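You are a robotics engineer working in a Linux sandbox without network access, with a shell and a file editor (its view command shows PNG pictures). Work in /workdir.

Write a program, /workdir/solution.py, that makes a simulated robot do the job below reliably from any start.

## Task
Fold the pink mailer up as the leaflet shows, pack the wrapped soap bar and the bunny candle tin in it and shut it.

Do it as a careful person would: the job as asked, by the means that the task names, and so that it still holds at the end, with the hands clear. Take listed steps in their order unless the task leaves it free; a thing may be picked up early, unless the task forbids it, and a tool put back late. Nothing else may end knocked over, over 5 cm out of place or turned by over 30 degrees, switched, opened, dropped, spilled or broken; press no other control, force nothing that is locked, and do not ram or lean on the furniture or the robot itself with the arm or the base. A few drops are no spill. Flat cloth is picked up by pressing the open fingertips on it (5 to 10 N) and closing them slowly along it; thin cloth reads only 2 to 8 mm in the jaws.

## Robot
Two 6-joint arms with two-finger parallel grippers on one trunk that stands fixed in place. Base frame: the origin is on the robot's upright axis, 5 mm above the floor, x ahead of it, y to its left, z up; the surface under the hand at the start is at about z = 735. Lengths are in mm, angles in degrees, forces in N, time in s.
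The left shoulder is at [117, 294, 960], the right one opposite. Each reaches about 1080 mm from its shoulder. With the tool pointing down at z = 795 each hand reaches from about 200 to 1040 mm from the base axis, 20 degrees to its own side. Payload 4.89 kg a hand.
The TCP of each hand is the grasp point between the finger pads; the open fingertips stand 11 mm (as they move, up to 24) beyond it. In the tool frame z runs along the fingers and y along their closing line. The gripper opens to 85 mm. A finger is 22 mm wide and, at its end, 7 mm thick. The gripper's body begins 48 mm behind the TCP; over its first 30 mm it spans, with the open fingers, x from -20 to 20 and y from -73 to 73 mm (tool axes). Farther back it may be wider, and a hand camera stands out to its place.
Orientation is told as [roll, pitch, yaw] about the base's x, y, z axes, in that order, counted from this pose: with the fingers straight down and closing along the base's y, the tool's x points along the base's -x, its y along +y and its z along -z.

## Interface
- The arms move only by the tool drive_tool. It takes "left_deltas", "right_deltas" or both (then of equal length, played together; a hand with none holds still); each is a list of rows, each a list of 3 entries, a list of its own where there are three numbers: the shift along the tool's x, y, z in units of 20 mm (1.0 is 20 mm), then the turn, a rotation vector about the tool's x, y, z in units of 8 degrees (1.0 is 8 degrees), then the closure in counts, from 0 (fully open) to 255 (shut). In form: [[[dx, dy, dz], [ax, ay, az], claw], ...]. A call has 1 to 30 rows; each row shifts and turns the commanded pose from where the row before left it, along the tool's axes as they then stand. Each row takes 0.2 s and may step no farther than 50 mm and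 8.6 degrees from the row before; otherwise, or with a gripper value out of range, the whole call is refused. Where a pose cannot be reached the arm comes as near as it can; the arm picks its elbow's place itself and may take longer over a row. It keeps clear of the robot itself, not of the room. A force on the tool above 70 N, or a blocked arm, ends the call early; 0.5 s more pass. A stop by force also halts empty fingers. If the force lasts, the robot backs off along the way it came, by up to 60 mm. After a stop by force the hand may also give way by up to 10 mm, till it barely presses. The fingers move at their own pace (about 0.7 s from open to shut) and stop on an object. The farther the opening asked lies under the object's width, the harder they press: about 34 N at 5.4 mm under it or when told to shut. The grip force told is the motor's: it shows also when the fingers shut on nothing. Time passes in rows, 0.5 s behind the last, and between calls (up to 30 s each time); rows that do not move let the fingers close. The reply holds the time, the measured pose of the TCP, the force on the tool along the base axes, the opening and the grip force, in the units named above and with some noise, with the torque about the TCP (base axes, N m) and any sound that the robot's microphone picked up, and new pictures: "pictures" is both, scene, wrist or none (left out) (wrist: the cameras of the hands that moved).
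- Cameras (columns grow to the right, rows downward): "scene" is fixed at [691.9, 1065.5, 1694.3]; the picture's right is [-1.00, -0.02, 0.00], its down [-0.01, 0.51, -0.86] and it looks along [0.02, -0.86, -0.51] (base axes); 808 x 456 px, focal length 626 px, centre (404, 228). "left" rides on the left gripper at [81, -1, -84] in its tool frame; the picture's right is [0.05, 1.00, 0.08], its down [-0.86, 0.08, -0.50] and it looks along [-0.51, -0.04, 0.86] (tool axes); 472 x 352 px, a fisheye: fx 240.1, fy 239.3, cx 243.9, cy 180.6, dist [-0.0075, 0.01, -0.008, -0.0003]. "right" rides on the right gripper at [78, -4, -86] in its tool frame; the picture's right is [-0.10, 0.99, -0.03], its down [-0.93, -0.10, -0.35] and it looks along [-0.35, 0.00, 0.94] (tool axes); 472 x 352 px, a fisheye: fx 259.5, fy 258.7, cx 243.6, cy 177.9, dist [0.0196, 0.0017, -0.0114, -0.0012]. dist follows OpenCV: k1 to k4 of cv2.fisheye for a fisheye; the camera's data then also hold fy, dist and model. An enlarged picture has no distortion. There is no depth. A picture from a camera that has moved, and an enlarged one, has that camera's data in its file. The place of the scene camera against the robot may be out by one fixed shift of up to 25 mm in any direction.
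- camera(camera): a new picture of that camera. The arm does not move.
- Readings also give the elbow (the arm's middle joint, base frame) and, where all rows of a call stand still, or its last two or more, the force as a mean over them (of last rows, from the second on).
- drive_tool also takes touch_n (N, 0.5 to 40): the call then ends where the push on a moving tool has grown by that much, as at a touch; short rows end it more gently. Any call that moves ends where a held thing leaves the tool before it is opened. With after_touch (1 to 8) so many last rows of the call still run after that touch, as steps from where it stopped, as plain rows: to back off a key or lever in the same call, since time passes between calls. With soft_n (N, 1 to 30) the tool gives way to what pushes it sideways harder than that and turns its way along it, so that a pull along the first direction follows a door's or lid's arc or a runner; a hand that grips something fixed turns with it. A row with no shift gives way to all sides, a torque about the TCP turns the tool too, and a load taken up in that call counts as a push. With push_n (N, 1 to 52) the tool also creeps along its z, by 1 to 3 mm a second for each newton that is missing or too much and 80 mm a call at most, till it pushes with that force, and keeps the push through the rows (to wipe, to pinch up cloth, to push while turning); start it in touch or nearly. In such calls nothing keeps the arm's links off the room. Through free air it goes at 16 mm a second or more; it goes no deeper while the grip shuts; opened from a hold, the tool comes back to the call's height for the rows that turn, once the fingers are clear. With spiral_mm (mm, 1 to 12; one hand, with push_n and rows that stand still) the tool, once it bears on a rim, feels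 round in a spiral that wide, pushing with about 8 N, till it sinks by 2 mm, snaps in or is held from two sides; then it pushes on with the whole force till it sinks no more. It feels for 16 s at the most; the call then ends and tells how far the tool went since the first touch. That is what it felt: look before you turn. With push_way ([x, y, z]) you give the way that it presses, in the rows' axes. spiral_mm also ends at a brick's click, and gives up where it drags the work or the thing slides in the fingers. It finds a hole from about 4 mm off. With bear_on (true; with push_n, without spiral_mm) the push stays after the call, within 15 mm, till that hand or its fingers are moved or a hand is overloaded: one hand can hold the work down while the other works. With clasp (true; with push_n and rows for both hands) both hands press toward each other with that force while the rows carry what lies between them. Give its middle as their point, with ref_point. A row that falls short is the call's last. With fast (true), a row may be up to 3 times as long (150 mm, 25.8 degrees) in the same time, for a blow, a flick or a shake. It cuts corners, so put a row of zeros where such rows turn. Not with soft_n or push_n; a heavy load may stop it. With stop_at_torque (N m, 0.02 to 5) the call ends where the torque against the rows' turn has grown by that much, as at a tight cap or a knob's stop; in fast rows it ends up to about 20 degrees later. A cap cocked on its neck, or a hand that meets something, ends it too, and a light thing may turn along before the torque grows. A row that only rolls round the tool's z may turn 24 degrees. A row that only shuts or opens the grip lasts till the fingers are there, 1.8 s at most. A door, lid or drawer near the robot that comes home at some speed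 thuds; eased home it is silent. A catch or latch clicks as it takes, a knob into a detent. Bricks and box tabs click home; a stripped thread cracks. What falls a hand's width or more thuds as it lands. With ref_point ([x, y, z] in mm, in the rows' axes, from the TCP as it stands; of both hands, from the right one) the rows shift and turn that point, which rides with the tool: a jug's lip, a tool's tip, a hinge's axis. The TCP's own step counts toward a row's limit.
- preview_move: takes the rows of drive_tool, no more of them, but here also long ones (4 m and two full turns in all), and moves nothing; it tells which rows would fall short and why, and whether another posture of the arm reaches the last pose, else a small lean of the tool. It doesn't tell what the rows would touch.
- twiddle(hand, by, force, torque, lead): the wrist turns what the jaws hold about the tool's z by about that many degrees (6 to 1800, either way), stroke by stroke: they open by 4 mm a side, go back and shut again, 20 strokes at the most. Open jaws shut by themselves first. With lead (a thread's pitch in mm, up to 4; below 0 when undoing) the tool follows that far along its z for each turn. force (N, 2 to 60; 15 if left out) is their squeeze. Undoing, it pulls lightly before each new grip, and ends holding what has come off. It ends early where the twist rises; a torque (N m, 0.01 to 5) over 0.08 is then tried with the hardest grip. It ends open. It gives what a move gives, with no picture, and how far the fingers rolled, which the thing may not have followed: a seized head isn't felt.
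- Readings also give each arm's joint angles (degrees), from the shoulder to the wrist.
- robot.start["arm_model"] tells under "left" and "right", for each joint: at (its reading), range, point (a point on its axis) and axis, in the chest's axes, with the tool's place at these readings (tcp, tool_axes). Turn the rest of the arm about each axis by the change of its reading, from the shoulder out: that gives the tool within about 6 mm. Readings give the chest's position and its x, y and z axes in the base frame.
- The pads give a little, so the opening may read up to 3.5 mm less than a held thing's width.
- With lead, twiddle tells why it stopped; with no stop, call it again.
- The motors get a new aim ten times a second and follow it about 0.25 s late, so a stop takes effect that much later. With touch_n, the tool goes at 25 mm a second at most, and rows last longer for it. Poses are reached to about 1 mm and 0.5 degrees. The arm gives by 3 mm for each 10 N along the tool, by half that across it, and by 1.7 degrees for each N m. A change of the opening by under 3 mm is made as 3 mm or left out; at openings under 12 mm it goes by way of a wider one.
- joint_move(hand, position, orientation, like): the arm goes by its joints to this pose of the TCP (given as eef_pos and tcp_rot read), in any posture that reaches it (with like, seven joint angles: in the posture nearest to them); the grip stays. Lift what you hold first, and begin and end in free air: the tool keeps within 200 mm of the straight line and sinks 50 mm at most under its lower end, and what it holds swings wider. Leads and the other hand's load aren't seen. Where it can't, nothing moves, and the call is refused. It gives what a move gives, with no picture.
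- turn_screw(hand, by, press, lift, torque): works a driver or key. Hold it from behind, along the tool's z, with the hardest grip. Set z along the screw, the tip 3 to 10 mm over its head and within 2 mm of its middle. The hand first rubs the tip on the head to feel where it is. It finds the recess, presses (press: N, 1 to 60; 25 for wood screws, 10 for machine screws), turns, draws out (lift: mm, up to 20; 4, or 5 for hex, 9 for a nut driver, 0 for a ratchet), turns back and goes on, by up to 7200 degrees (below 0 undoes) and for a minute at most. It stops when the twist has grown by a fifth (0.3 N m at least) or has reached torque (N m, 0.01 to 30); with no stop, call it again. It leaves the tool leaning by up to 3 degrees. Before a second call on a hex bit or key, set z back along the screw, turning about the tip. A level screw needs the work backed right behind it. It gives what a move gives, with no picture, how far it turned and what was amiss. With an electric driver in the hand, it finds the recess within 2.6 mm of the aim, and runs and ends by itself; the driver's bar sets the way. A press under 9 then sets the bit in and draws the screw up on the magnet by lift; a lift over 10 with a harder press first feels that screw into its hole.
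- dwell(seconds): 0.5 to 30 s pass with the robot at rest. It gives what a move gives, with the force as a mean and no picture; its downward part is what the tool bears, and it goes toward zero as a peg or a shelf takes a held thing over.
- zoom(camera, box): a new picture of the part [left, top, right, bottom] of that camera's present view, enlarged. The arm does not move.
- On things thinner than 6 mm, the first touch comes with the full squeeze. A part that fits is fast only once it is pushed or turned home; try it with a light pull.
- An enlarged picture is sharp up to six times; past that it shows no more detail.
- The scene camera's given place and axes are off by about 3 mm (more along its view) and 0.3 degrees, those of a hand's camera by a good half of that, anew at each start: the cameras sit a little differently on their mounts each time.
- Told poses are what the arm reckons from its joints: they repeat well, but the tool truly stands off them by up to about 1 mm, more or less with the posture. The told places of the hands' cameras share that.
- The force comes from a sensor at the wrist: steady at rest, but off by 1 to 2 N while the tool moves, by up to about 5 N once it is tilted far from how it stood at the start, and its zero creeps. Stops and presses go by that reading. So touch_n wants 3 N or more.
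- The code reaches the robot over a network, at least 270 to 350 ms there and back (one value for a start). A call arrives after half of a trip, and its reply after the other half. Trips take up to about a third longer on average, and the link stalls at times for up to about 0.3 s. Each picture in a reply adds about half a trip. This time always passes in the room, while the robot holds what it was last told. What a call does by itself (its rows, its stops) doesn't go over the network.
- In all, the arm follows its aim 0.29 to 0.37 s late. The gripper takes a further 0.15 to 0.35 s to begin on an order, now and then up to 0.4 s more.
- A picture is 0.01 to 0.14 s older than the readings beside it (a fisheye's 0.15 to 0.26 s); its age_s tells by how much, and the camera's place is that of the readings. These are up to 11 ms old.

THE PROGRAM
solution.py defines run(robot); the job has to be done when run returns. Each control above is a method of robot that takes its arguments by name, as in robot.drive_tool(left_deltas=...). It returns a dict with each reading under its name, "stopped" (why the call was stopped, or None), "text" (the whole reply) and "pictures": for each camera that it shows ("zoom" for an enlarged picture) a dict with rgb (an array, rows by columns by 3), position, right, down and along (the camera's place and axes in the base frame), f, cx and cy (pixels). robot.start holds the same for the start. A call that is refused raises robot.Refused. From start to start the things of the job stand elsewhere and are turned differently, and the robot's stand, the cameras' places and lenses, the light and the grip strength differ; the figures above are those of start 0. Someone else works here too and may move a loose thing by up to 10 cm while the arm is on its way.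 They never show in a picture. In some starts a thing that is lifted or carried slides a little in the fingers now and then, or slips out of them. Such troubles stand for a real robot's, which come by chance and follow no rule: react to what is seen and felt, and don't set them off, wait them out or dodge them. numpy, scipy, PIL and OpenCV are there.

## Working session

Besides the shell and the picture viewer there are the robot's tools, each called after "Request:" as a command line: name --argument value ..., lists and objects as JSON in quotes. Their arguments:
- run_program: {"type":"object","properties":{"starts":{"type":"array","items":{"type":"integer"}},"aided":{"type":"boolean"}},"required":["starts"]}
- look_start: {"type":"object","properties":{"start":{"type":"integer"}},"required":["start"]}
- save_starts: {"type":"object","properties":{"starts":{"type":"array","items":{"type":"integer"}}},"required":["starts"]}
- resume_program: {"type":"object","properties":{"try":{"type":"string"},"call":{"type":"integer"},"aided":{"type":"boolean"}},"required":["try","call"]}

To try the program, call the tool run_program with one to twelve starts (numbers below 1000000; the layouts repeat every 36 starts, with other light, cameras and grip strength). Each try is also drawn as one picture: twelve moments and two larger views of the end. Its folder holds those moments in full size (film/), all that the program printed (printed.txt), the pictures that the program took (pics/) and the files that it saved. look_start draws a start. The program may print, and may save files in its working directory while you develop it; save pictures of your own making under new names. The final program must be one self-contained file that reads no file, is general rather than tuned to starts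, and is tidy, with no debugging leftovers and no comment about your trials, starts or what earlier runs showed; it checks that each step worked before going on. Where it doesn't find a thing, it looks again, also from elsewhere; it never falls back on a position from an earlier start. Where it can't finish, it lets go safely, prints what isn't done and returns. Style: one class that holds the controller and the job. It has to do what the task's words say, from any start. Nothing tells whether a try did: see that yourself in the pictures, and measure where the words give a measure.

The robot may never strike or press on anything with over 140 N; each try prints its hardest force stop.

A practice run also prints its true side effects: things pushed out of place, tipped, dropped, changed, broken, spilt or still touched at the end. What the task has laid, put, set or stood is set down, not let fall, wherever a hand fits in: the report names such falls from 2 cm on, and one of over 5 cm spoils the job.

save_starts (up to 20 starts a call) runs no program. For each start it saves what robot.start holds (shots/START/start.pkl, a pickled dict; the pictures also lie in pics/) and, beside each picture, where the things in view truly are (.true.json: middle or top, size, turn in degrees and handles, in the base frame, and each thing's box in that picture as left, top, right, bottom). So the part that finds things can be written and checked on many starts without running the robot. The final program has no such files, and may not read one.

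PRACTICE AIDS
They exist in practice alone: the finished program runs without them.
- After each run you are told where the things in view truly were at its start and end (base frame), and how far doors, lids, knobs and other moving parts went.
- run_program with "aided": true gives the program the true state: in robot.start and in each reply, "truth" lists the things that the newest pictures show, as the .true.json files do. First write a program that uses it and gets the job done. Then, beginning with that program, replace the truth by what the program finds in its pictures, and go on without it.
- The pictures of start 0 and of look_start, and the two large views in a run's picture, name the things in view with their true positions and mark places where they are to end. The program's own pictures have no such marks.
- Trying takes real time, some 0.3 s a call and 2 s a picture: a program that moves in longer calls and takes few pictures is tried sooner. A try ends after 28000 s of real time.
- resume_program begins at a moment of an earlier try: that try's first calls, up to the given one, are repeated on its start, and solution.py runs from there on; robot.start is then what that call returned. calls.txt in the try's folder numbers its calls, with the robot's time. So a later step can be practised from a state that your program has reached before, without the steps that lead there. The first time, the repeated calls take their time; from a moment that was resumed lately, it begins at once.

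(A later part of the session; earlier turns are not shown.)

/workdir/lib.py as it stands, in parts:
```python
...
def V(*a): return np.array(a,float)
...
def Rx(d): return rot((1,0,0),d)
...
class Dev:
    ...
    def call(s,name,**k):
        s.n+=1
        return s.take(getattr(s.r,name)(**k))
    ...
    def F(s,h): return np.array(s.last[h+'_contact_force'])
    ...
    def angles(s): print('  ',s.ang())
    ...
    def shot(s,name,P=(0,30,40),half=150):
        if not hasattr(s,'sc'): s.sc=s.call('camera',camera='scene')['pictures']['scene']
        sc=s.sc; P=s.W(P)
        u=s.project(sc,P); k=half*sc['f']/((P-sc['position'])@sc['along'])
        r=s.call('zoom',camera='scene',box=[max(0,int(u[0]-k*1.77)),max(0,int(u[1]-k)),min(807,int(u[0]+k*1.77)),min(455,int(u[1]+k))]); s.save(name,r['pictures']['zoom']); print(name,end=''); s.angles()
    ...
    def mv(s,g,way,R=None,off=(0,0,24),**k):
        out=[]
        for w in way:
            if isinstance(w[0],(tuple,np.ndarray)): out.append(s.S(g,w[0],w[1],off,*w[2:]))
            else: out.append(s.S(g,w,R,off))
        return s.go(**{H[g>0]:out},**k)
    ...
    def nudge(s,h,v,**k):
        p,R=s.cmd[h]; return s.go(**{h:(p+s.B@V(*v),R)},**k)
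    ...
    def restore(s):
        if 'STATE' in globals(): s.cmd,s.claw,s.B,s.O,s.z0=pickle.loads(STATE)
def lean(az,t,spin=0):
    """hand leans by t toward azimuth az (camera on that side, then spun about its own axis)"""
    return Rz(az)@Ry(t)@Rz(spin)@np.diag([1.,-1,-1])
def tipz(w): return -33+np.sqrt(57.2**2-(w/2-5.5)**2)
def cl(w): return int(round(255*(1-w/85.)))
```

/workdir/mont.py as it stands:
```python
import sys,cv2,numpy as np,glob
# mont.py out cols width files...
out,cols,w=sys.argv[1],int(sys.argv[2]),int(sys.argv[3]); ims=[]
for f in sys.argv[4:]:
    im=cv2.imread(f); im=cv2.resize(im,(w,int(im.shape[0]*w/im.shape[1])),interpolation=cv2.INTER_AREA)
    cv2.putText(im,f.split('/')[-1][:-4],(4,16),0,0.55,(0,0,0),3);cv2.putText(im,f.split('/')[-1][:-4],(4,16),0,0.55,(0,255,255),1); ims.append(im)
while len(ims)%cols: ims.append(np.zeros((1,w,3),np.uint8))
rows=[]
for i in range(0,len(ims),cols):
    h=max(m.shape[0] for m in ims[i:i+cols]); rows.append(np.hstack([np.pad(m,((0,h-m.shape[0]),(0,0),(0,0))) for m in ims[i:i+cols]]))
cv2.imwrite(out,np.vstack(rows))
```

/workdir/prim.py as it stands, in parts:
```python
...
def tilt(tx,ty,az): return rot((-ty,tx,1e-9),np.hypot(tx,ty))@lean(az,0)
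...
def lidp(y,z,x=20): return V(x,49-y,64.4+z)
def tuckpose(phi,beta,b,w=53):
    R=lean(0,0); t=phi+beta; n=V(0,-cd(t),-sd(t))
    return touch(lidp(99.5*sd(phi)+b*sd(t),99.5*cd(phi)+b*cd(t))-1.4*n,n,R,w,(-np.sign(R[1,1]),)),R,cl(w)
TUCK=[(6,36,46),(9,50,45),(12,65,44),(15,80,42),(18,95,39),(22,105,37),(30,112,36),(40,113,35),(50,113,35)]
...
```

```bash
cd /workdir && ./L2 | tail -n +10; python3 mont.py v/a.png 2 600 last/packed.png last/wings.png last/tent.png last/end.png
```

```text
#11 t316 l err [ 0.4 -0.3 -0. ] F [-0.2 -0.7 0.3] op 0.0 liw=60.5 low=81.9 lwt=8.6 @[ 1. -0.1 1. ] y-84 t0
#12 t322 l err [0.4 0.3 1.7] F [-0. 0.9 6.9] op 20.0 liw=131.8 low=90.4 lwt=31.5 @[0. 0. 1.] y-84 t0
#13 t324 l err [ 3.3 -2.9 2.7] F [-2.8 0.3 1.4] op 16.5 stopped in row 2 (left hand): the held thing left the tool liw=129.1 low=90.5 lwt=40.4 @[0. 0. 1.] y-84 t0
 other F [ 1. -0.6 -2.1]
#14 t327 l err [ 2.1 -0.3 1.4] F [-1.8 -0.4 0.9] op 14.8 stopped in row 4 (left hand): the held thing left the tool liw=124.6 low=90.4 lwt=47.7 @[0. 0. 1.] y-85 t0
#14 t327 r err [-0.1 1. 3.5] F [ 0.5 0.8 -1.9] op 9.3 stopped in row 4 (left hand): the held thing left the tool liw=124.6 low=90.4 lwt=47.7 @[0. 0. 1.] y-85 t0
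#15 t328 l err [ 1.1 -0.4 0.4] F [ 1.2 -1.2 2.3] op 13.9 liw=124.7 low=90.5 lwt=49.1 @[0. 0. 1.] y-85 t0
#15 t328 r err [-0.1 1. 3.6] F [-0.7 1.1 6.9] op 9.3 liw=124.7 low=90.5 lwt=49.1 @[0. 0. 1.] y-85 t0
#16 t330 l err [-0.1 -0.1 0.3] F [-0.5 -1.8 1. ] op 9.9 liw=121.9 low=90.4 lwt=56.6 @[0. 0. 1.] y-85 t0
#17 t334 l err [-0.2 -0. 11.2] F [-3.2 -2.3 28.7] op 9.6 heard: click liw=93.6 low=89.6 lwt=86.8 @[0. 0. 1.] y-85 t0
#18 t335 l err [-0.4 -0. 14.4] F [-3.4 -1.7 36.6] op 9.6 liw=88.1 low=89.6 lwt=92.3 @[0. 0. 1.] y-85 t0
#19 t338 r err [ 0. -0.4 0.4] F [ 0.5 1.5 -3.4] op 26.1 liw=86.7 low=89.6 lwt=93.7 @[0. 0. 1.] y-85 t0
#20 t341 r err [ 0.8 -0.2 0.4] F [ 0.3 -0.4 -0.4] op 26.1 bw=89.7 fw=89.2 liw=85.5 low=89.6 lwt=94.9 @[0. 0. 1.] y-85 t0
#21 t343 l err [-0.2 -0.5 0.2] F [-2. -0.1 1.3] op 26.1 bw=89.7 fw=89.2 liw=86.0 low=89.6 lwt=93.3 l=2.1 tf=28.3 @[-1. 0.1 1. ] y-85 t0
#22 t347 l err [-0.4 0.6 -0.2] F [ 0.4 -0.3 -0.1] op 26.1 liw=86.0 low=89.6 lwt=93.3 @[-1. 0.1 1. ] y-85 t0
MARK sides 23
#24 t349 l err [-0.2 0.9 3.9] F [-2.1 -0.2 9.1] op 76.3 @[ 221. -182. 1.] y-85 t0
#25 t352 l err [-0.5 0.5 1.3] F [-1.6 0.9 4.2] op 49.3 @[ 221. -182. 1.] y-85 t0
#26 t354 l err [-0.3 -0.1 -0.1] F [-0.6 -0. -0.2] op 47.6 l=2.1 @[ 221. -182. 1.] y-85 t0
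#27 t357 l err [ 0. 0.5 -0.2] F [-0.2 -1.1 0.6] op 47.6 bw=89.7 fw=89.2 l=2.1 tf=28.3 @[0.1 1. 3. ] y-85 t2
#28 t360 l err [ 0.1 0.5 -0.1] F [-0.8 -0.3 0.5] op 47.6 bw=89.7 fw=89.3 l=2.1 @[0. 0. 1.] y-85 t0
#29 t362 l err [0.1 0.6 0. ] F [-1. -0.4 0.5] op 59.7 bw=89.7 fw=89.3 l=2.1 @[0. 0. 1.] y-85 t0
#30 t364 l err [-0.2 0.7 -0.5] F [-0.7 -0. -0.1] op 59.7 bw=89.7 fw=89.3 l=2.0 tf=28.3 @[0. 0. 1.] y-85 t0
#31 t366 l err [ 0.4 0.7 -0.1] F [-0.4 0.1 0.4] op 0.0 bw=89.7 fw=89.3 l=2.0 @[0. 0. 1.] y-85 t0
#32 t368 l err [-0.3 1.1 0.3] F [-0.6 -0. 0. ] op 0.0 bw=89.7 fw=89.3 l=2.0 @[0. 0. 1.] y-85 t0
#33 t371 l err [0.1 0.6 0. ] F [-0.6 0.1 0.4] op 0.0 l=2.0 @[0. 0. 1.] y-85 t0
#34 t374 r err [0.2 0.6 0.4] F [ 0.2 -0.9 -1.1] op 70.5 bw=89.7 fw=89.3 l=2.0 tf=28.3 @[-303. -134.2 1. ] y-85 t0
#35 t376 r err [0.1 0.5 0.6] F [ 0.4 -1. -0.9] op 47.6 bw=89.7 fw=89.3 l=2.0 tf=28.3 @[-303. -134.2 1. ] y-85 t0
#36 t378 r err [-0.1 0.3 -0.3] F [ 0.2 -1.4 -1.2] op 47.6 fw=89.3 l=2.0 tf=28.3 @[-303. -134.2 1. ] y-85 t0
#37 t382 r err [-0.3 0.7 -0.4] F [ 0.4 -0.5 -1.3] op 47.6 bw=89.7 fw=89.3 l=2.0 tf=28.3 @[0.1 1. 3. ] y-85 t2
#38 t384 r err [-0.1 1.2 1.2] F [0.2 0.4 0.8] op 47.6 bw=89.7 fw=89.3 l=2.0 @[0. 0. 1.] y-85 t0
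#39 t386 r err [-0. 1. -0.4] F [ 0.7 -0.3 -0.7] op 54.5 bw=89.7 fw=89.3 l=2.0 @[0. 0. 1.] y-85 t0
#40 t388 r err [ 0.6 -0.2 -0.7] F [ 0.3 0.3 -1.3] op 54.5 bw=89.7 fw=89.3 l=1.7 tf=28.2 @[0. 0. 1.] y-85 t0
#41 t390 r err [ 0.9 0.3 -1.2] F [-0.1 -0.3 -0.8] op 54.5 @[0. 0. 1.] y-85 t0
packed tf=28.2 @[0. 0. 1.] y-85 t0
MARK packed 43
#46 t398 l err [ 0. 2.8 14.9] F [ 0.7 -0.8 35.5] op 0.0 bw=89.7 fw=89.4 l=1.7 tf=28.2 @[0. 0. 1.] y-85 t0
#47 t401 r err [-0.6 0.4 0.1] F [ 1.6 -1.2 1.3] op 0.0 fw=89.4 l=1.7 @[0. 0. 1.] y-85 t0
#48 t403 r err [ 0.6 0.5 -0.2] F [3.3 0.2 0.6] op 0.0 fw=89.4 rlw=54.8 @[0. 0. 1.] y-85 t0
#49 t405 r err [ 0.3 -0.3 0.3] F [ 4. -0.3 -1.7] op 0.0 l=4.3 rlw=122.1 @[0. 0. 2.] y-85 t1
#50 t409 r err [ 0.2 -0.3 0.3] F [ 1.9 -0.6 -3.4] op 0.0 rlw=164.2 tf=28.2 @[0.1 1. 1. ] y-85 t0
#51 t412 r err [ 0.1 -0.5 -0.7] F [ 1.9 -0.5 -2.3] op 0.0 bw=89.4 fw=89.4 rlw=93.5 tf=28.2 @[0.1 1. 1. ] y-84 t0
#52 t414 l err [-0.3 0.5 0.1] F [ 0.6 -0.1 -0.9] op 0.0 rlw=93.5 tf=28.2 @[0.1 1. 1. ] y-84 t0
#55 t420 r err [-0.2 3.7 15.3] F [ 0.9 -1.8 33.9] op 0.0 bw=89.4 fw=89.4 rlw=93.5 tf=28.2 @[0.1 1. 2. ] y-84 t0
#56 t425 l err [ 0.2 0.8 -0.2] F [ 1.2 -0.2 -1.7] op 0.0 fw=89.4 rlw=93.5 @[0.1 1. 3. ] y-84 t1
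#57 t427 l err [-0.4 0.6 1.1] F [-0.4 1.2 -0.9] op 0.0 fw=89.5 llw=53.2 rlw=93.5 @[0.1 1. 2. ] y-84 t1
#58 t429 l err [-0.9 0.1 1.3] F [-3.3 0.2 0.4] op 0.0 llw=118.7 l=5.2 rlw=93.4 @[0.1 1. 5. ] y-84 t2
#59 t433 l err [-0.6 -0. 0.6] F [-2.4 -1.1 0.6] op 0.0 llw=163.3 rlw=93.4 tf=28.2 @[0.1 1. 4. ] y-84 t2
#60 t437 l err [-0.1 0.6 0. ] F [-0.5 0.2 -0.9] op 0.0 bw=89.5 fw=89.5 llw=93.0 rlw=93.4 tf=28.2 @[0.1 1. 2. ] y-84 t1
#61 t439 r err [ 0.4 0.8 -0.7] F [ 1.4 -1.4 -0.1] op 0.0 llw=92.9 rlw=93.4 tf=28.2 @[0.1 1. 1. ] y-84 t0
wings llw=92.9 rlw=93.4 tf=28.2 @[0.1 1. 1. ] y-84 t0
#65 t446 l err [ 0.4 3.6 13.6] F [-0.9 -0.7 33.8] op 0.0 bw=89.5 fw=89.5 llw=92.9 rlw=93.4 tf=28.2 @[0. 0. 1.] y-84 t0
MARK wings 65
#66 t450 r err [ 0.3 0.6 -0.4] F [ 0.5 -0.6 0.3] op 52.8 bw=89.5 fw=89.5 llw=92.9 rlw=93.4 tf=28.2 @[0. 0. 1.] y-84 t0
#67 t453 r err [ 0.9 1.4 -0.4] F [-0.2 0.2 0. ] op 52.8 bw=90.2 fw=89.5 llw=92.9 l=6.8 rlw=93.4 tf=33.9 @[0. 0. 1.] y-84 t0
#68 t454 r err [ 0.4 1. -0.3] F [ 0.6 -0.2 1.5] op 52.8 bw=90.8 fw=89.5 llw=92.9 l=10.8 rlw=93.4 tf=42.9 @[0. 0. 1.] y-84 t0
#69 t456 r err [0.2 1.3 0.6] F [-0.9 -0.3 2.3] op 52.8 bw=91.1 fw=89.5 llw=92.9 l=14.3 rlw=93.4 tf=56.0 @[0. 0. 1.] y-84 t0
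#70 t458 r err [0.2 1.3 1.7] F [ 1.1 -1.3 4.6] op 53.1 bw=91.2 fw=89.5 llw=92.9 l=16.8 rlw=93.4 tf=71.9 @[0. 0. 1.] y-84 t0
#71 t460 r err [0.2 1.4 1.8] F [ 0.4 -1.9 4.5] op 53.1 bw=91.2 fw=89.5 llw=92.9 l=18.4 rlw=93.4 tf=89.6 @[0. 0. 1.] y-84 t0
#72 t461 r err [0.3 1.2 1.9] F [-0.5 -1.8 4.8] op 53.1 bw=91.2 fw=89.5 llw=92.9 l=21.2 rlw=93.4 tf=100.3 @[0. 0. 1.] y-84 t0
#73 t463 r err [0.5 0.9 1. ] F [-0.2 -1.5 4.1] op 53.1 bw=91.2 fw=89.5 llw=92.9 l=27.4 rlw=93.4 tf=108.9 @[0. 0. 1.] y-84 t0
#74 t464 r err [0.6 2.2 2. ] F [-0.2 0.3 5.4] op 53.6 bw=91.2 fw=89.5 llw=92.9 l=28.4 rlw=93.4 tf=112.5 @[0. 0. 1.] y-84 t0
#75 t466 r err [-0. 2.4 3.3] F [ 0.3 -1.1 7.3] op 53.9 bw=91.2 fw=89.5 llw=92.9 l=42.9 rlw=93.4 tf=111.9 @[0. 0. 1.] y-84 t0
tent bw=91.2 fw=89.5 llw=92.9 l=43.0 rlw=93.4 tf=111.9 @[0. 0. 1.] y-84 t0
#77 t468 r err [0. 2.5 2.4] F [-1.7 -0.5 6.6] op 53.9 bw=91.2 fw=89.5 llw=92.9 l=44.0 rlw=93.4 tf=111.5 @[0. 0. 1.] y-84 t0
#78 t470 r err [-0.1 1.8 3.4] F [-0.1 -2.4 7.5] op 53.6 fw=89.5 llw=92.9 l=53.7 rlw=93.4 tf=106.5 @[0. 0. 1.] y-84 t0
#79 t471 r err [0.5 6. 4.6] F [-0.3 10. 7.8] op 53.9 fw=88.2 llw=92.9 l=56.1 rlw=93.4 tf=103.6 @[ 0.9 -1.1 1. ] y-85 t0
#80 t473 r err [2.2 9. 8.7] F [ 6.6 14.7 15.1] op 55.1 fw=86.9 llw=92.9 l=56.4 rlw=93.3 tf=102.0 @[ 4. -9.5 1. ] y-90 t0
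#81 t475 r err [ 1.6 14.4 16.5] F [ 5.6 25.6 29.7] op 56.8 fw=84.6 llw=92.8 l=57.0 rlw=93.3 tf=99.3 @[ 5.5 -14.7 1. ] y-93 t0
#82 t478 r err [ 1.5 17.2 22.4] F [ 7.6 30.5 38.7] op 57.1 fw=84.4 llw=92.8 l=57.1 rlw=93.3 tf=99.1 @[ 5.5 -14.7 1. ] y-93 t0
#83 t479 r err [ 1.5 16.9 27.5] F [ 8.6 24.9 50.3] op 57.7 fw=84.3 llw=92.8 l=57.1 rlw=93.3 tf=99.0 @[ 5.5 -14.7 1. ] y-93 t0
#84 t481 r err [-208.9 -23.3 -33.5] F [ 0. -0.8 -0.1] op 52.5 stopped in row 4 (right hand): the held thing left the tool fw=89.3 llw=92.8 l=32.9 rlw=93.3 tf=64.7 @[ 8.4 -25. 1. ] y-99 t0
 other F [-0.4 1.1 1.3]
#85 t484 l err [-0.2 -0.6 -0.4] F [-0. -0.3 -1.4] op 0.0 bw=91.0 fw=89.4 llw=92.8 l=32.7 rlw=93.2 tf=64.7 @[ 11.4 -25.3 1. ] y-98 t0
#85 t484 r err [ 0. -1. -0.2] F [ 0.3 -0.7 -0.4] op 52.5 bw=91.0 fw=89.4 llw=92.8 l=32.7 rlw=93.2 tf=64.7 @[ 11.4 -25.3 1. ] y-98 t0
#86 t487 l err [ 0.2 -0.8 -0.9] F [ 0.6 -0.1 -1.4] op 0.0 llw=92.8 l=32.7 rlw=93.2 tf=64.7 @[ 11.4 -25.3 1. ] y-98 t0
end llw=92.8 l=32.7 rlw=93.2 tf=64.7 @[ 11.4 -25.3 1. ] y-98 t0
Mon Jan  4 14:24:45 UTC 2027
```

View /workdir/v/a.png

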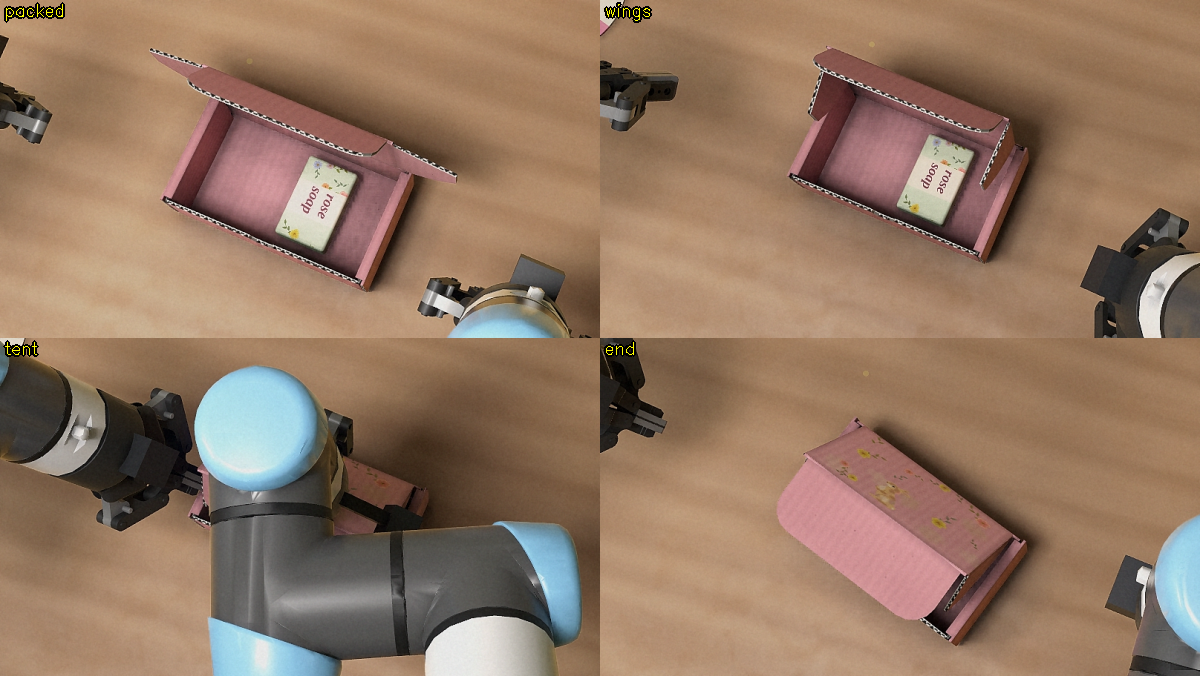

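```bash
cd /workdir
cat >> prim.py <<'E'
def tent(y,z,t,w=50):
    R=Rx(t)@lean(0,0); return lidp(y-1.2,z)-R@V(0,-np.sign(R[1,1])*w/2,tipz(w)),R,cl(w)
E
cat > e15.py <<'E'
def run(robot):
    d=Dev(robot); d.restore(); g=1; d.nudge('left',(1.5,0,-2))
    p,R,c=tuckpose(-8,25,46,50)
    d.mv(g,[(V(200,60,280),R,c),p+V(0,0,30),p],R,Z)
    d.mv(g,[tuckpose(*k,50) for k in TUCK[:7]],R,Z,step=5)
    for k in [(80,50,5),(86,32,10),(88,18,15),(88,10,15),(88,5,15),(100,14,5),(112,15,0),(126,7,0),(130,0,0),(130,-6,0),(130,-12,0)]:
        d.mv(g,[tent(*k)],R,Z,step=3)
        assert d.F('right')[2]<35
    d.mv(g,[tent(130,80,0),V(250,-30,200)],R,Z); d.mv(-g,[(105,-22,100),(200,-30,130)],tilt(20,-5,0)); d.shot('end',(0,0,50))
    d.call('dwell',seconds=10); d.angles()
E
./mk e15.py runs/030_start4/mark65.pkl
```

```text
dry ok 32.8
```

Request:
resume_program --try "030_start4" --call 178 --aided true

```text
start 4: the program ran to its end; ended at 495 s after 19 calls; force stops 0; side effects: none; picture: runs/031_start4/film.png
truly, at the start (base frame, mm): pink mailer middle [591.0, 77.0, 732.0], turned -81.0 degrees; wrapped soap bar middle [876.0, -35.0, 742.0], turned -132.0 degrees; pink mailer inside top [595.0, 78.0, 734.0], turned -81.0 degrees; bunny candle tin middle [723.0, 304.0, 740.0], turned 104.0 degrees; pink mailer left inner wall middle [560.0, 268.0, 732.0], turned to -0.0 degrees (shut 90.0, open 0.0); pink mailer left wall top middle [565.0, 235.0, 732.0], turned to -0.0 degrees (shut 90.0, open 0.0); pink mailer left outer wall middle [571.0, 200.0, 732.0], turned to -0.0 degrees (shut 90.0, open 0.0); pink mailer right inner wall middle [622.0, -114.0, 732.0], turned to -0.0 degrees (shut 90.0, open 0.0); pink mailer right wall top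 middle [616.0, -81.0, 732.0], turned to -0.0 degrees (shut 90.0, open 0.0); pink mailer right front ear middle [528.0, -47.0, 732.0], turned to -0.0 degrees (shut 90.0, open 0.0); pink mailer left back ear middle [653.0, 201.0, 732.0], turned to 0.0 degrees (shut 90.0, open 0.0); pink mailer right outer wall middle [611.0, -46.0, 732.0], turned to -0.0 degrees (shut 90.0, open 0.0); pink mailer left front ear middle [492.0, 175.0, 732.0], turned to -0.0 degrees (shut 90.0, open 0.0); pink mailer left lid wing middle [736.0, 207.0, 732.0], turned to 0.0 degrees (shut 90.0, open 0.0); striped carousel roof middle [556.0, 483.0, 753.0], turned -97.0 degrees; pink mailer right back ear middle [689.0, -21.0, 732.0], turned to 0.0 degrees (shut 90.0, open 0.0)
truly, at the end (base frame, mm): pink mailer middle [562.0, 67.0, 732.0], turned -84.0 degrees; pink mailer inside top [566.0, 68.0, 734.0], turned -84.0 degrees; bunny candle tin middle [705.0, 308.0, 740.0], turned 94.0 degrees; pink mailer left wall top middle [553.0, 157.0, 795.0], turned to 93.2 degrees (shut 90.0, open 0.0); pink mailer left outer wall middle [553.0, 161.0, 764.0], turned to 89.6 degrees (shut 90.0, open 0.0); pink mailer left front ear middle [524.0, 154.0, 763.0], turned to 89.4 degrees (shut 90.0, open 0.0); pink mailer left inner wall middle [554.0, 153.0, 764.0], turned to 86.2 degrees (shut 90.0, open 0.0); pink mailer left lid wing middle [556.0, 148.0, 770.0], turned to 92.9 degrees (shut 90.0, open 0.0); pink mailer left back ear middle [581.0, 160.0, 762.0], turned to 89.5 degrees (shut 90.0, open 0.0); pink mailer right wall top middle [571.0, -22.0, 795.0], turned to 91.9 degrees (shut 90.0, open 0.0); pink mailer lid middle [562.0, 68.0, 793.0], turned to 91.4 degrees (shut 90.0, open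 0.0); pink mailer right outer wall middle [571.0, -26.0, 764.0], turned to 89.6 degrees (shut 90.0, open 0.0); pink mailer right front ear middle [542.0, -25.0, 763.0], turned to 89.4 degrees (shut 90.0, open 0.0); pink mailer right inner wall middle [570.0, -18.0, 764.0], turned to 87.5 degrees (shut 90.0, open 0.0); pink mailer right lid wing middle [571.0, -13.0, 770.0], turned to 93.3 degrees (shut 90.0, open 0.0); pink mailer front wall middle [510.0, 62.0, 764.0], turned to 89.2 degrees (shut 90.0, open 0.0)
truly, parts that move: pink mailer left inner wall turns from 90 (shut) to 0 (open) degrees: -0 at the start, -0 to 131.8 on the way, 86.2 at the end; pink mailer left wall top turns from 90 (shut) to 0 (open) degrees: -0 at the start, -0 to 94.9 on the way, 93.2 at the end; pink mailer left outer wall turns from 90 (shut) to 0 (open) degrees: -0 at the start, -0.1 to 90.5 on the way, 89.6 at the end; pink mailer right inner wall turns from 90 (shut) to 0 (open) degrees: -0 at the start, -0 to 87.5 on the way, 87.5 at the end; pink mailer right wall top turns from 90 (shut) to 0 (open) degrees: -0 at the start, -0 to 93.4 on the way, 91.9 at the end; pink mailer right front ear turns from 90 (shut) to 0 (open) degrees: -0 at the start, -0 to 90 on the way, 89.4 at the end; pink mailer left back ear turns from 90 (shut) to 0 (open) degrees: 0 at the start, 0 to 90.2 on the way, 89.5 at the end; pink mailer right outer wall turns from 90 (shut) to 0 (open) degrees: -0 at the start, -0 to 90.4 on the way, 89.6 at the end
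```

```bash
cd /workdir && ./L2 1
```

```text
#1 t447 l err [-1. 3.6 15.7] F [-1.8 -1.3 38.8] op 0.0 bw=89.5 fw=89.5 llw=92.9 rlw=93.4 tf=28.2 @[0. 0. 1.] y-84 t0
#2 t451 r err [1.5 0.7 0.2] F [ 0.1 -0.8 0.4] op 49.9 bw=89.5 fw=89.5 llw=92.9 rlw=93.4 tf=28.2 @[0. 0. 1.] y-84 t0
#3 t458 r err [0.7 0.4 1.5] F [ 1.1 -2.1 4.6] op 49.9 bw=90.6 fw=89.5 llw=92.9 l=28.5 rlw=93.4 tf=107.0 @[0. 0. 1.] y-84 t0
#4 t460 r err [0.8 0.3 1.1] F [-1.3 -0.1 2.4] op 50.5 bw=90.7 fw=89.5 llw=92.9 l=28.8 rlw=93.4 tf=109.6 @[0. 0. 1.] y-84 t0
#5 t462 r err [0.9 1.5 2.7] F [-0.6 -0.7 4.5] op 50.8 fw=89.5 llw=92.9 l=38.7 rlw=93.4 tf=114.0 @[0. 0. 1.] y-84 t0
#6 t464 r err [1. 0.7 3.1] F [ 0.5 -1.4 4.5] op 50.8 fw=89.5 llw=92.9 l=48.0 rlw=93.4 tf=116.4 @[0. 0. 1.] y-84 t0
#7 t465 r err [0.4 1. 3.2] F [ 0.4 -1.9 5.4] op 50.8 fw=89.5 llw=92.9 l=54.7 rlw=93.4 tf=118.9 @[0. 0. 1.] y-84 t0
#8 t467 r err [0.5 1. 3.5] F [ 1.5 -3.2 6. ] op 50.8 fw=89.5 llw=92.9 l=59.9 rlw=93.4 tf=120.3 @[0. 0. 1.] y-84 t0
#9 t469 r err [1.3 3.4 2.6] F [0.3 4.4 2.6] op 50.5 fw=89.5 llw=92.9 l=64.7 rlw=93.4 tf=105.8 @[0. 0. 1.] y-84 t0
#10 t470 r err [0.7 2.4 1.7] F [0.8 2.8 2.8] op 49.9 fw=89.5 llw=92.9 l=73.5 rlw=93.4 tf=102.4 @[0. 0. 1.] y-84 t0
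#11 t473 r err [1.1 1.5 0.8] F [-0.1 1.1 2.4] op 49.9 fw=89.5 llw=92.9 l=83.5 rlw=93.4 tf=95.6 @[0. 0. 1.] y-84 t0
#12 t474 r err [1. 3. 2.4] F [0.5 2. 4.5] op 49.9 fw=89.2 llw=92.9 l=87.8 rlw=93.4 tf=91.8 @[0. 0. 1.] y-84 t0
#13 t476 r err [1. 2.1 3.1] F [1. 0.2 7.7] op 49.9 fw=89.1 llw=92.9 l=91.5 rlw=93.4 tf=88.1 @[0. 0. 1.] y-84 t0
#14 t477 r err [1.1 4.2 7.8] F [ 2.8 3.7 17.3] op 50.8 fw=89.2 llw=92.9 l=91.5 rlw=93.4 tf=88.1 @[0. 0. 1.] y-84 t0
#15 t481 r err [0.1 2. 0.1] F [-0.2 -0.4 0.2] op 49.9 bw=91.2 fw=89.2 llw=92.9 l=91.4 rlw=93.4 tf=88.2 @[ 1. -0.1 1. ] y-84 t0
#16 t483 l err [-0.5 1.7 -0.2] F [ 0.6 -0.3 -1.1] op 0.0 llw=92.9 l=91.4 rlw=93.3 @[ 1. -0.1 1. ] y-84 t0
end llw=92.9 l=91.4 rlw=93.3 @[ 1. -0.1 1. ] y-84 t0
 llw=92.9 l=91.4 rlw=93.3 @[ 1. -0.1 1. ] y-84 t0
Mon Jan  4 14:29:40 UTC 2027
```

```bash
cd /workdir && ls && cat lib.py
```

```text
L
L2
__pycache__
dry.py
e1.py
e10.py
e11.py
e12.py
e13.py
e14.py
e15.py
e2.py
e3.py
e4.py
e5.py
e6.py
e7.py
e8.py
e9.py
geo.py
last
lib.py
mk
model.py
mont.py
ov.py
pics
prim.py
r2.py
r3.py
rect.py
runs
shots
solution.py
start0
t.py
t1.py
top.py
v
import numpy as np, cv2, pickle
from scipy.spatial.transform import Rotation as Rot
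R0=np.diag([-1.,1.,-1.])
np.set_printoptions(precision=1,suppress=True,linewidth=200)
def V(*a): return np.array(a,float)
def unit(v): v=np.asarray(v,float); return v/np.linalg.norm(v)
def rot(ax,deg): return Rot.from_rotvec(unit(ax)*np.radians(deg)).as_matrix()
def Rz(d): return rot((0,0,1),d)
def Rx(d): return rot((1,0,0),d)
def Ry(d): return rot((0,1,0),d)
def sd(a): return np.sin(np.radians(a))
def cd(a): return np.cos(np.radians(a))
def ori(z,x):
    z=unit(z); x=np.asarray(x,float); x=unit(x-z*(x@z)); return np.column_stack([x,np.cross(z,x),z])
H=('left','right')
import builtins,os
DRY=os.getcwd()=="/tmp/dry"
def print(*a,**k):
    if __name__=='lib': return builtins.print(*a,**k)
    with open('log.txt','a') as f: builtins.print(*a,file=f,**k)
MIR=np.diag([1.,-1.,1.])
LIM=np.array([[-170,170],[-95,112],[2,164],[-66,273],[-170,170],[-175,175]],float)
def ik(h,p,R):
    """joint angles and points (base, elbow, wrist1, wrist2, wrist3) in the usual posture"""
    if h=='right': p=MIR@p; R=MIR@R@MIR
    b=V(60,420,960); w=p-242*R[:,2]-b
    rr=np.hypot(w[0],w[1]); a=np.arctan2(w[1],w[0])+np.arcsin(min(1,134/rr))
    e=V(np.cos(a),np.sin(a),0); n=V(-e[1],e[0],0); z=R[:,2]
    j5=np.arccos(np.clip(-z@n,-1,1)); k=unit(np.cross(z,n))
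    w1=w-100*k+134*n; D=np.linalg.norm(w1)
    c=(D*D-425**2-392**2)/(2*425*392); j3=np.arccos(np.clip(c,-1,1))
    j1=np.arctan2(w1@e,w1[2])-np.arctan2(392*np.sin(j3),425+392*np.cos(j3))
    j4=j1+j3+np.arctan2(k[2],k@e)
    j6=np.arctan2(-k@R[:,1],-k@R[:,0])
    q=np.degrees([-a,j1,j3,j4,j5,j6])
    if c>1: q[2]=817-D
    pts=np.array([b,b+425*(e*np.sin(j1)+V(0,0,np.cos(j1))),b+w1,b+w-100*k,b+w,n])
    return q,(pts@MIR if h=='right' else pts)
class Dev:
    def __init__(s,robot):
        s.r=robot; s.truth={}; s.n=0; s.take(robot.start)
        s.cmd={h:s.pose(h) for h in H}
        s.claw={h:int(np.clip(round(255*(1-s.last[h+'_opening']/85.)),0,255)) if s.last[h+'_gripper_force']<5 else 255 for h in H}
    def take(s,r):
        if 'left_eef_pos' in r: s.last=r
        s.fresh={}; s.clicks=getattr(s,'clicks',0)+('click' in r['text'])
        for t in r.get('truth') or []: s.truth[t['name']]=t; s.fresh[t['name']]=t
        return r
    def call(s,name,**k):
        s.n+=1
        return s.take(getattr(s.r,name)(**k))
    def pose(s,h):
        return np.array(s.last[h+'_eef_pos'],float), Rot.from_euler('xyz',s.last[h+'_tcp_rot'],degrees=True).as_matrix()@R0
    def F(s,h): return np.array(s.last[h+'_contact_force'])
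    def rows(s,h,way,ns):
        p,R=s.cmd[h]; out=[]; c=s.claw[h]
        for w,n in zip(way,ns):
            q,Q=w[0],w[1]
            if len(w)>2: c=w[2]
            rv=Rot.from_matrix(R.T@Q).as_rotvec()/n; d=(q-p)/n; dR=Rot.from_rotvec(rv).as_matrix()
            for i in range(n):
                out.append([list(map(float,R.T@d/20)),list(map(float,np.degrees(rv)/8)),int(c)]); R=R@dR
            p=q
        return out,(p,R),c
    def go(s,left=None,right=None,step=40,astep=8,still=0,say=True,**k):
        W={h:(w if isinstance(w,list) else [w]) for h,w in (('left',left),('right',right)) if w is not None}
        m=max(len(w) for w in W.values()); ns=[1]*m
        for h in W:
            W[h]=W[h]+[W[h][-1]]*(m-len(W[h]))
            p,R=s.cmd[h]
            for i,w in enumerate(W[h]):
                ns[i]=max(ns[i],int(np.ceil(np.linalg.norm(w[0]-p)/step-1e-6)),int(np.ceil(np.degrees(Rot.from_matrix(R.T@w[1]).magnitude())/astep-1e-6))); p,R=w[0],w[1]
        for h in W:
            p,R=s.cmd[h]; q0=ik(h,p,R)[0]
            for w in W[h]:
                for kk in (.25,.5,.75,1):
                    q,pts=ik(h,p+(w[0]-p)*kk,R@Rot.from_rotvec(Rot.from_matrix(R.T@w[1]).as_rotvec()*kk).as_matrix())
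                    u=((pts[1:5,:2]-(490,-491))@(-0.23,0.973)).min()
                    if u<50 or (q<LIM[:,0]).any() or (q>LIM[:,1]).any() or abs(q-q0).max()>170: print('WARN',s.n,h,round(u),q.round())
                    q0=q
                p,R=w[0],w[1]
        rows={}; k0=dict(k)
        for h in W:
            rows[h],s.cmd[h],s.claw[h]=s.rows(h,W[h],ns)
            rows[h]+=[[[0,0,0],[0,0,0],int(s.claw[h])]]*still
        N=sum(ns)+still; pics=k.pop('pictures',None)
        for i in range(0,N,30):
            kk=dict(k)
            if pics and i+30>=N: kk['pictures']=pics
            r=s.call('drive_tool',**{h+'_deltas':rows[h][i:i+30] for h in W},**kk)
            if 'out of reach' in r['text'] and not r['stopped']: r['stopped']='SHORT'
            if r['stopped']: break
        if say:
            for h in W:
                p,R=s.pose(h)
                print(f'#{s.n} t{r["time"]:.0f} {h[0]} err',s.B.T@(p-s.cmd[h][0]),'F',s.B.T@s.F(h),'op',r[h+'_opening'],r['stopped'] or '',s.extra(r),s.ang())
        assert s.fresh.get('pink mailer',{}).get('tilt',0)<12
        if r['stopped'] or s.REL:
            for h in H:
                if h not in W: W[h]=[s.cmd[h]]*m; print('  other F',s.F(h))
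                s.cmd[h]=s.pose(h)
            if 'held thing' not in r['stopped'] and 'touch_n' not in k: raise Exception(r['stopped'])
            if 'held thing' in r['stopped']:
                j=min(m-1,int(np.searchsorted(np.cumsum(ns),i+int(r['stopped'].split('row ')[1].split()[0]))))
                return s.go(**{h:W[h][j:] for h in W},step=step,astep=astep,still=still,say=say,**k0)
        return r
    REL=False
    B=np.eye(3); O=np.zeros(3)
    def extra(s,r):
        return ' | '.join(l for l in r['text'].split('\n') if l and not l.startswith(('time:','left_','right_','chest','left joints','right joints','stops so far','stopped in')))[:400]
    def frame(s):
        m=s.truth['pink mailer']; s.B=Rz(m['yaw']); s.O=V(m['centre'][0],m['centre'][1],m['foot_top_z'][0])
    def ang(s):
        return ' '.join(''.join(w[0] for w in n.split()[2:])+'=%.1f'%t['now'] for n,t in sorted(s.fresh.items()) if 'now' in t and abs(t['now'])>1.5)+''.join(' @%s y%d t%d'%(s.B.T@(V(*t['centre'])-s.O),t['yaw'],t['tilt']) for n,t in s.fresh.items() if n=='pink mailer')
    def angles(s): print('  ',s.ang())
    def angles0(s):
        print('   ',{''.join(w[0] for w in n.split()[2:]):t['now'] for n,t in sorted(s.fresh.items()) if 'now' in t and abs(t['now'])>0.3}, [ (s.B.T@(V(*t['centre'])-s.O),t['yaw'],t['tilt']) for n,t in s.fresh.items() if n=='pink mailer'])
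    def project(s,cam,P):
        d=np.asarray(P,float)-cam['position']; x,y,z=d@cam['right'],d@cam['down'],d@cam['along']
        if cam.get('model')=='fisheye':
            r=np.hypot(x,y)+1e-9; t=np.arctan2(r,z); k=cam['dist']; td=t*(1+k[0]*t**2+k[1]*t**4+k[2]*t**6+k[3]*t**8)
            return np.stack([cam['cx']+cam['f']*td*x/r,cam['cy']+cam['fy']*td*y/r],-1)
        return np.stack([cam['cx']+cam['f']*x/z,cam['cy']+cam['f']*y/z],-1)
    def save(s,name,pic):
        cv2.imwrite(name+'.png',pic['rgb'][:,:,::-1]); pickle.dump((pic,{h:s.pose(h) for h in H},s.fresh),open(name+'.pkl','wb'))
    def W(s,p): return s.O+s.B@np.asarray(p,float)
    def T(s,tip,z,x,off=(0,0,24),c=None):
        R=s.B@ori(z,x); p=s.W(tip)-R@V(*off)
        return (p,R) if c is None else (p,R,c)
    def tip(s,h,off=(0,0,24)):
        p,R=s.pose(h); return s.B.T@(p+R@V(*off)-s.O)
    def shot(s,name,P=(0,30,40),half=150):
        if not hasattr(s,'sc'): s.sc=s.call('camera',camera='scene')['pictures']['scene']
        sc=s.sc; P=s.W(P)
        u=s.project(sc,P); k=half*sc['f']/((P-sc['position'])@sc['along'])
        r=s.call('zoom',camera='scene',box=[max(0,int(u[0]-k*1.77)),max(0,int(u[1]-k)),min(807,int(u[0]+k*1.77)),min(455,int(u[1]+k))]); s.save(name,r['pictures']['zoom']); print(name,end=''); s.angles()
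    def P(s,tip,R,off=(0,0,24),c=None):
        R=s.B@R; p=s.W(tip)-R@V(*off)
        return (p,R) if c is None else (p,R,c)
    def S(s,g,tip,R,off=(0,0,24),c=None):
        p=V(*tip)-R@V(*off)
        if g<0: M=np.diag([-1.,1,1]); p=M@p; R=M@R@MIR
        return s.P(p,R,(0,0,0),c)
    def mv(s,g,way,R=None,off=(0,0,24),**k):
        out=[]
        for w in way:
            if isinstance(w[0],(tuple,np.ndarray)): out.append(s.S(g,w[0],w[1],off,*w[2:]))
            else: out.append(s.S(g,w,R,off))
        return s.go(**{H[g>0]:out},**k)
    def tp(s,g,off=(0,0,24)): return s.tip(H[g>0],V(*off)*V(1,g,1))*V(g,1,1)
    def nudge(s,h,v,**k):
        p,R=s.cmd[h]; return s.go(**{h:(p+s.B@V(*v),R)},**k)
    def mark(s,name):
        print('MARK',name,s.n); pickle.dump((s.cmd,s.claw,s.B,s.O,getattr(s,'z0',0)),open(f'mark{s.n}.pkl','wb'))
    def restore(s):
        if 'STATE' in globals(): s.cmd,s.claw,s.B,s.O,s.z0=pickle.loads(STATE)
def lean(az,t,spin=0):
    """hand leans by t toward azimuth az (camera on that side, then spun about its own axis)"""
    return Rz(az)@Ry(t)@Rz(spin)@np.diag([1.,-1,-1])
def tipz(w): return -33+np.sqrt(57.2**2-(w/2-5.5)**2)
def cl(w): return int(round(255*(1-w/85.)))
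```

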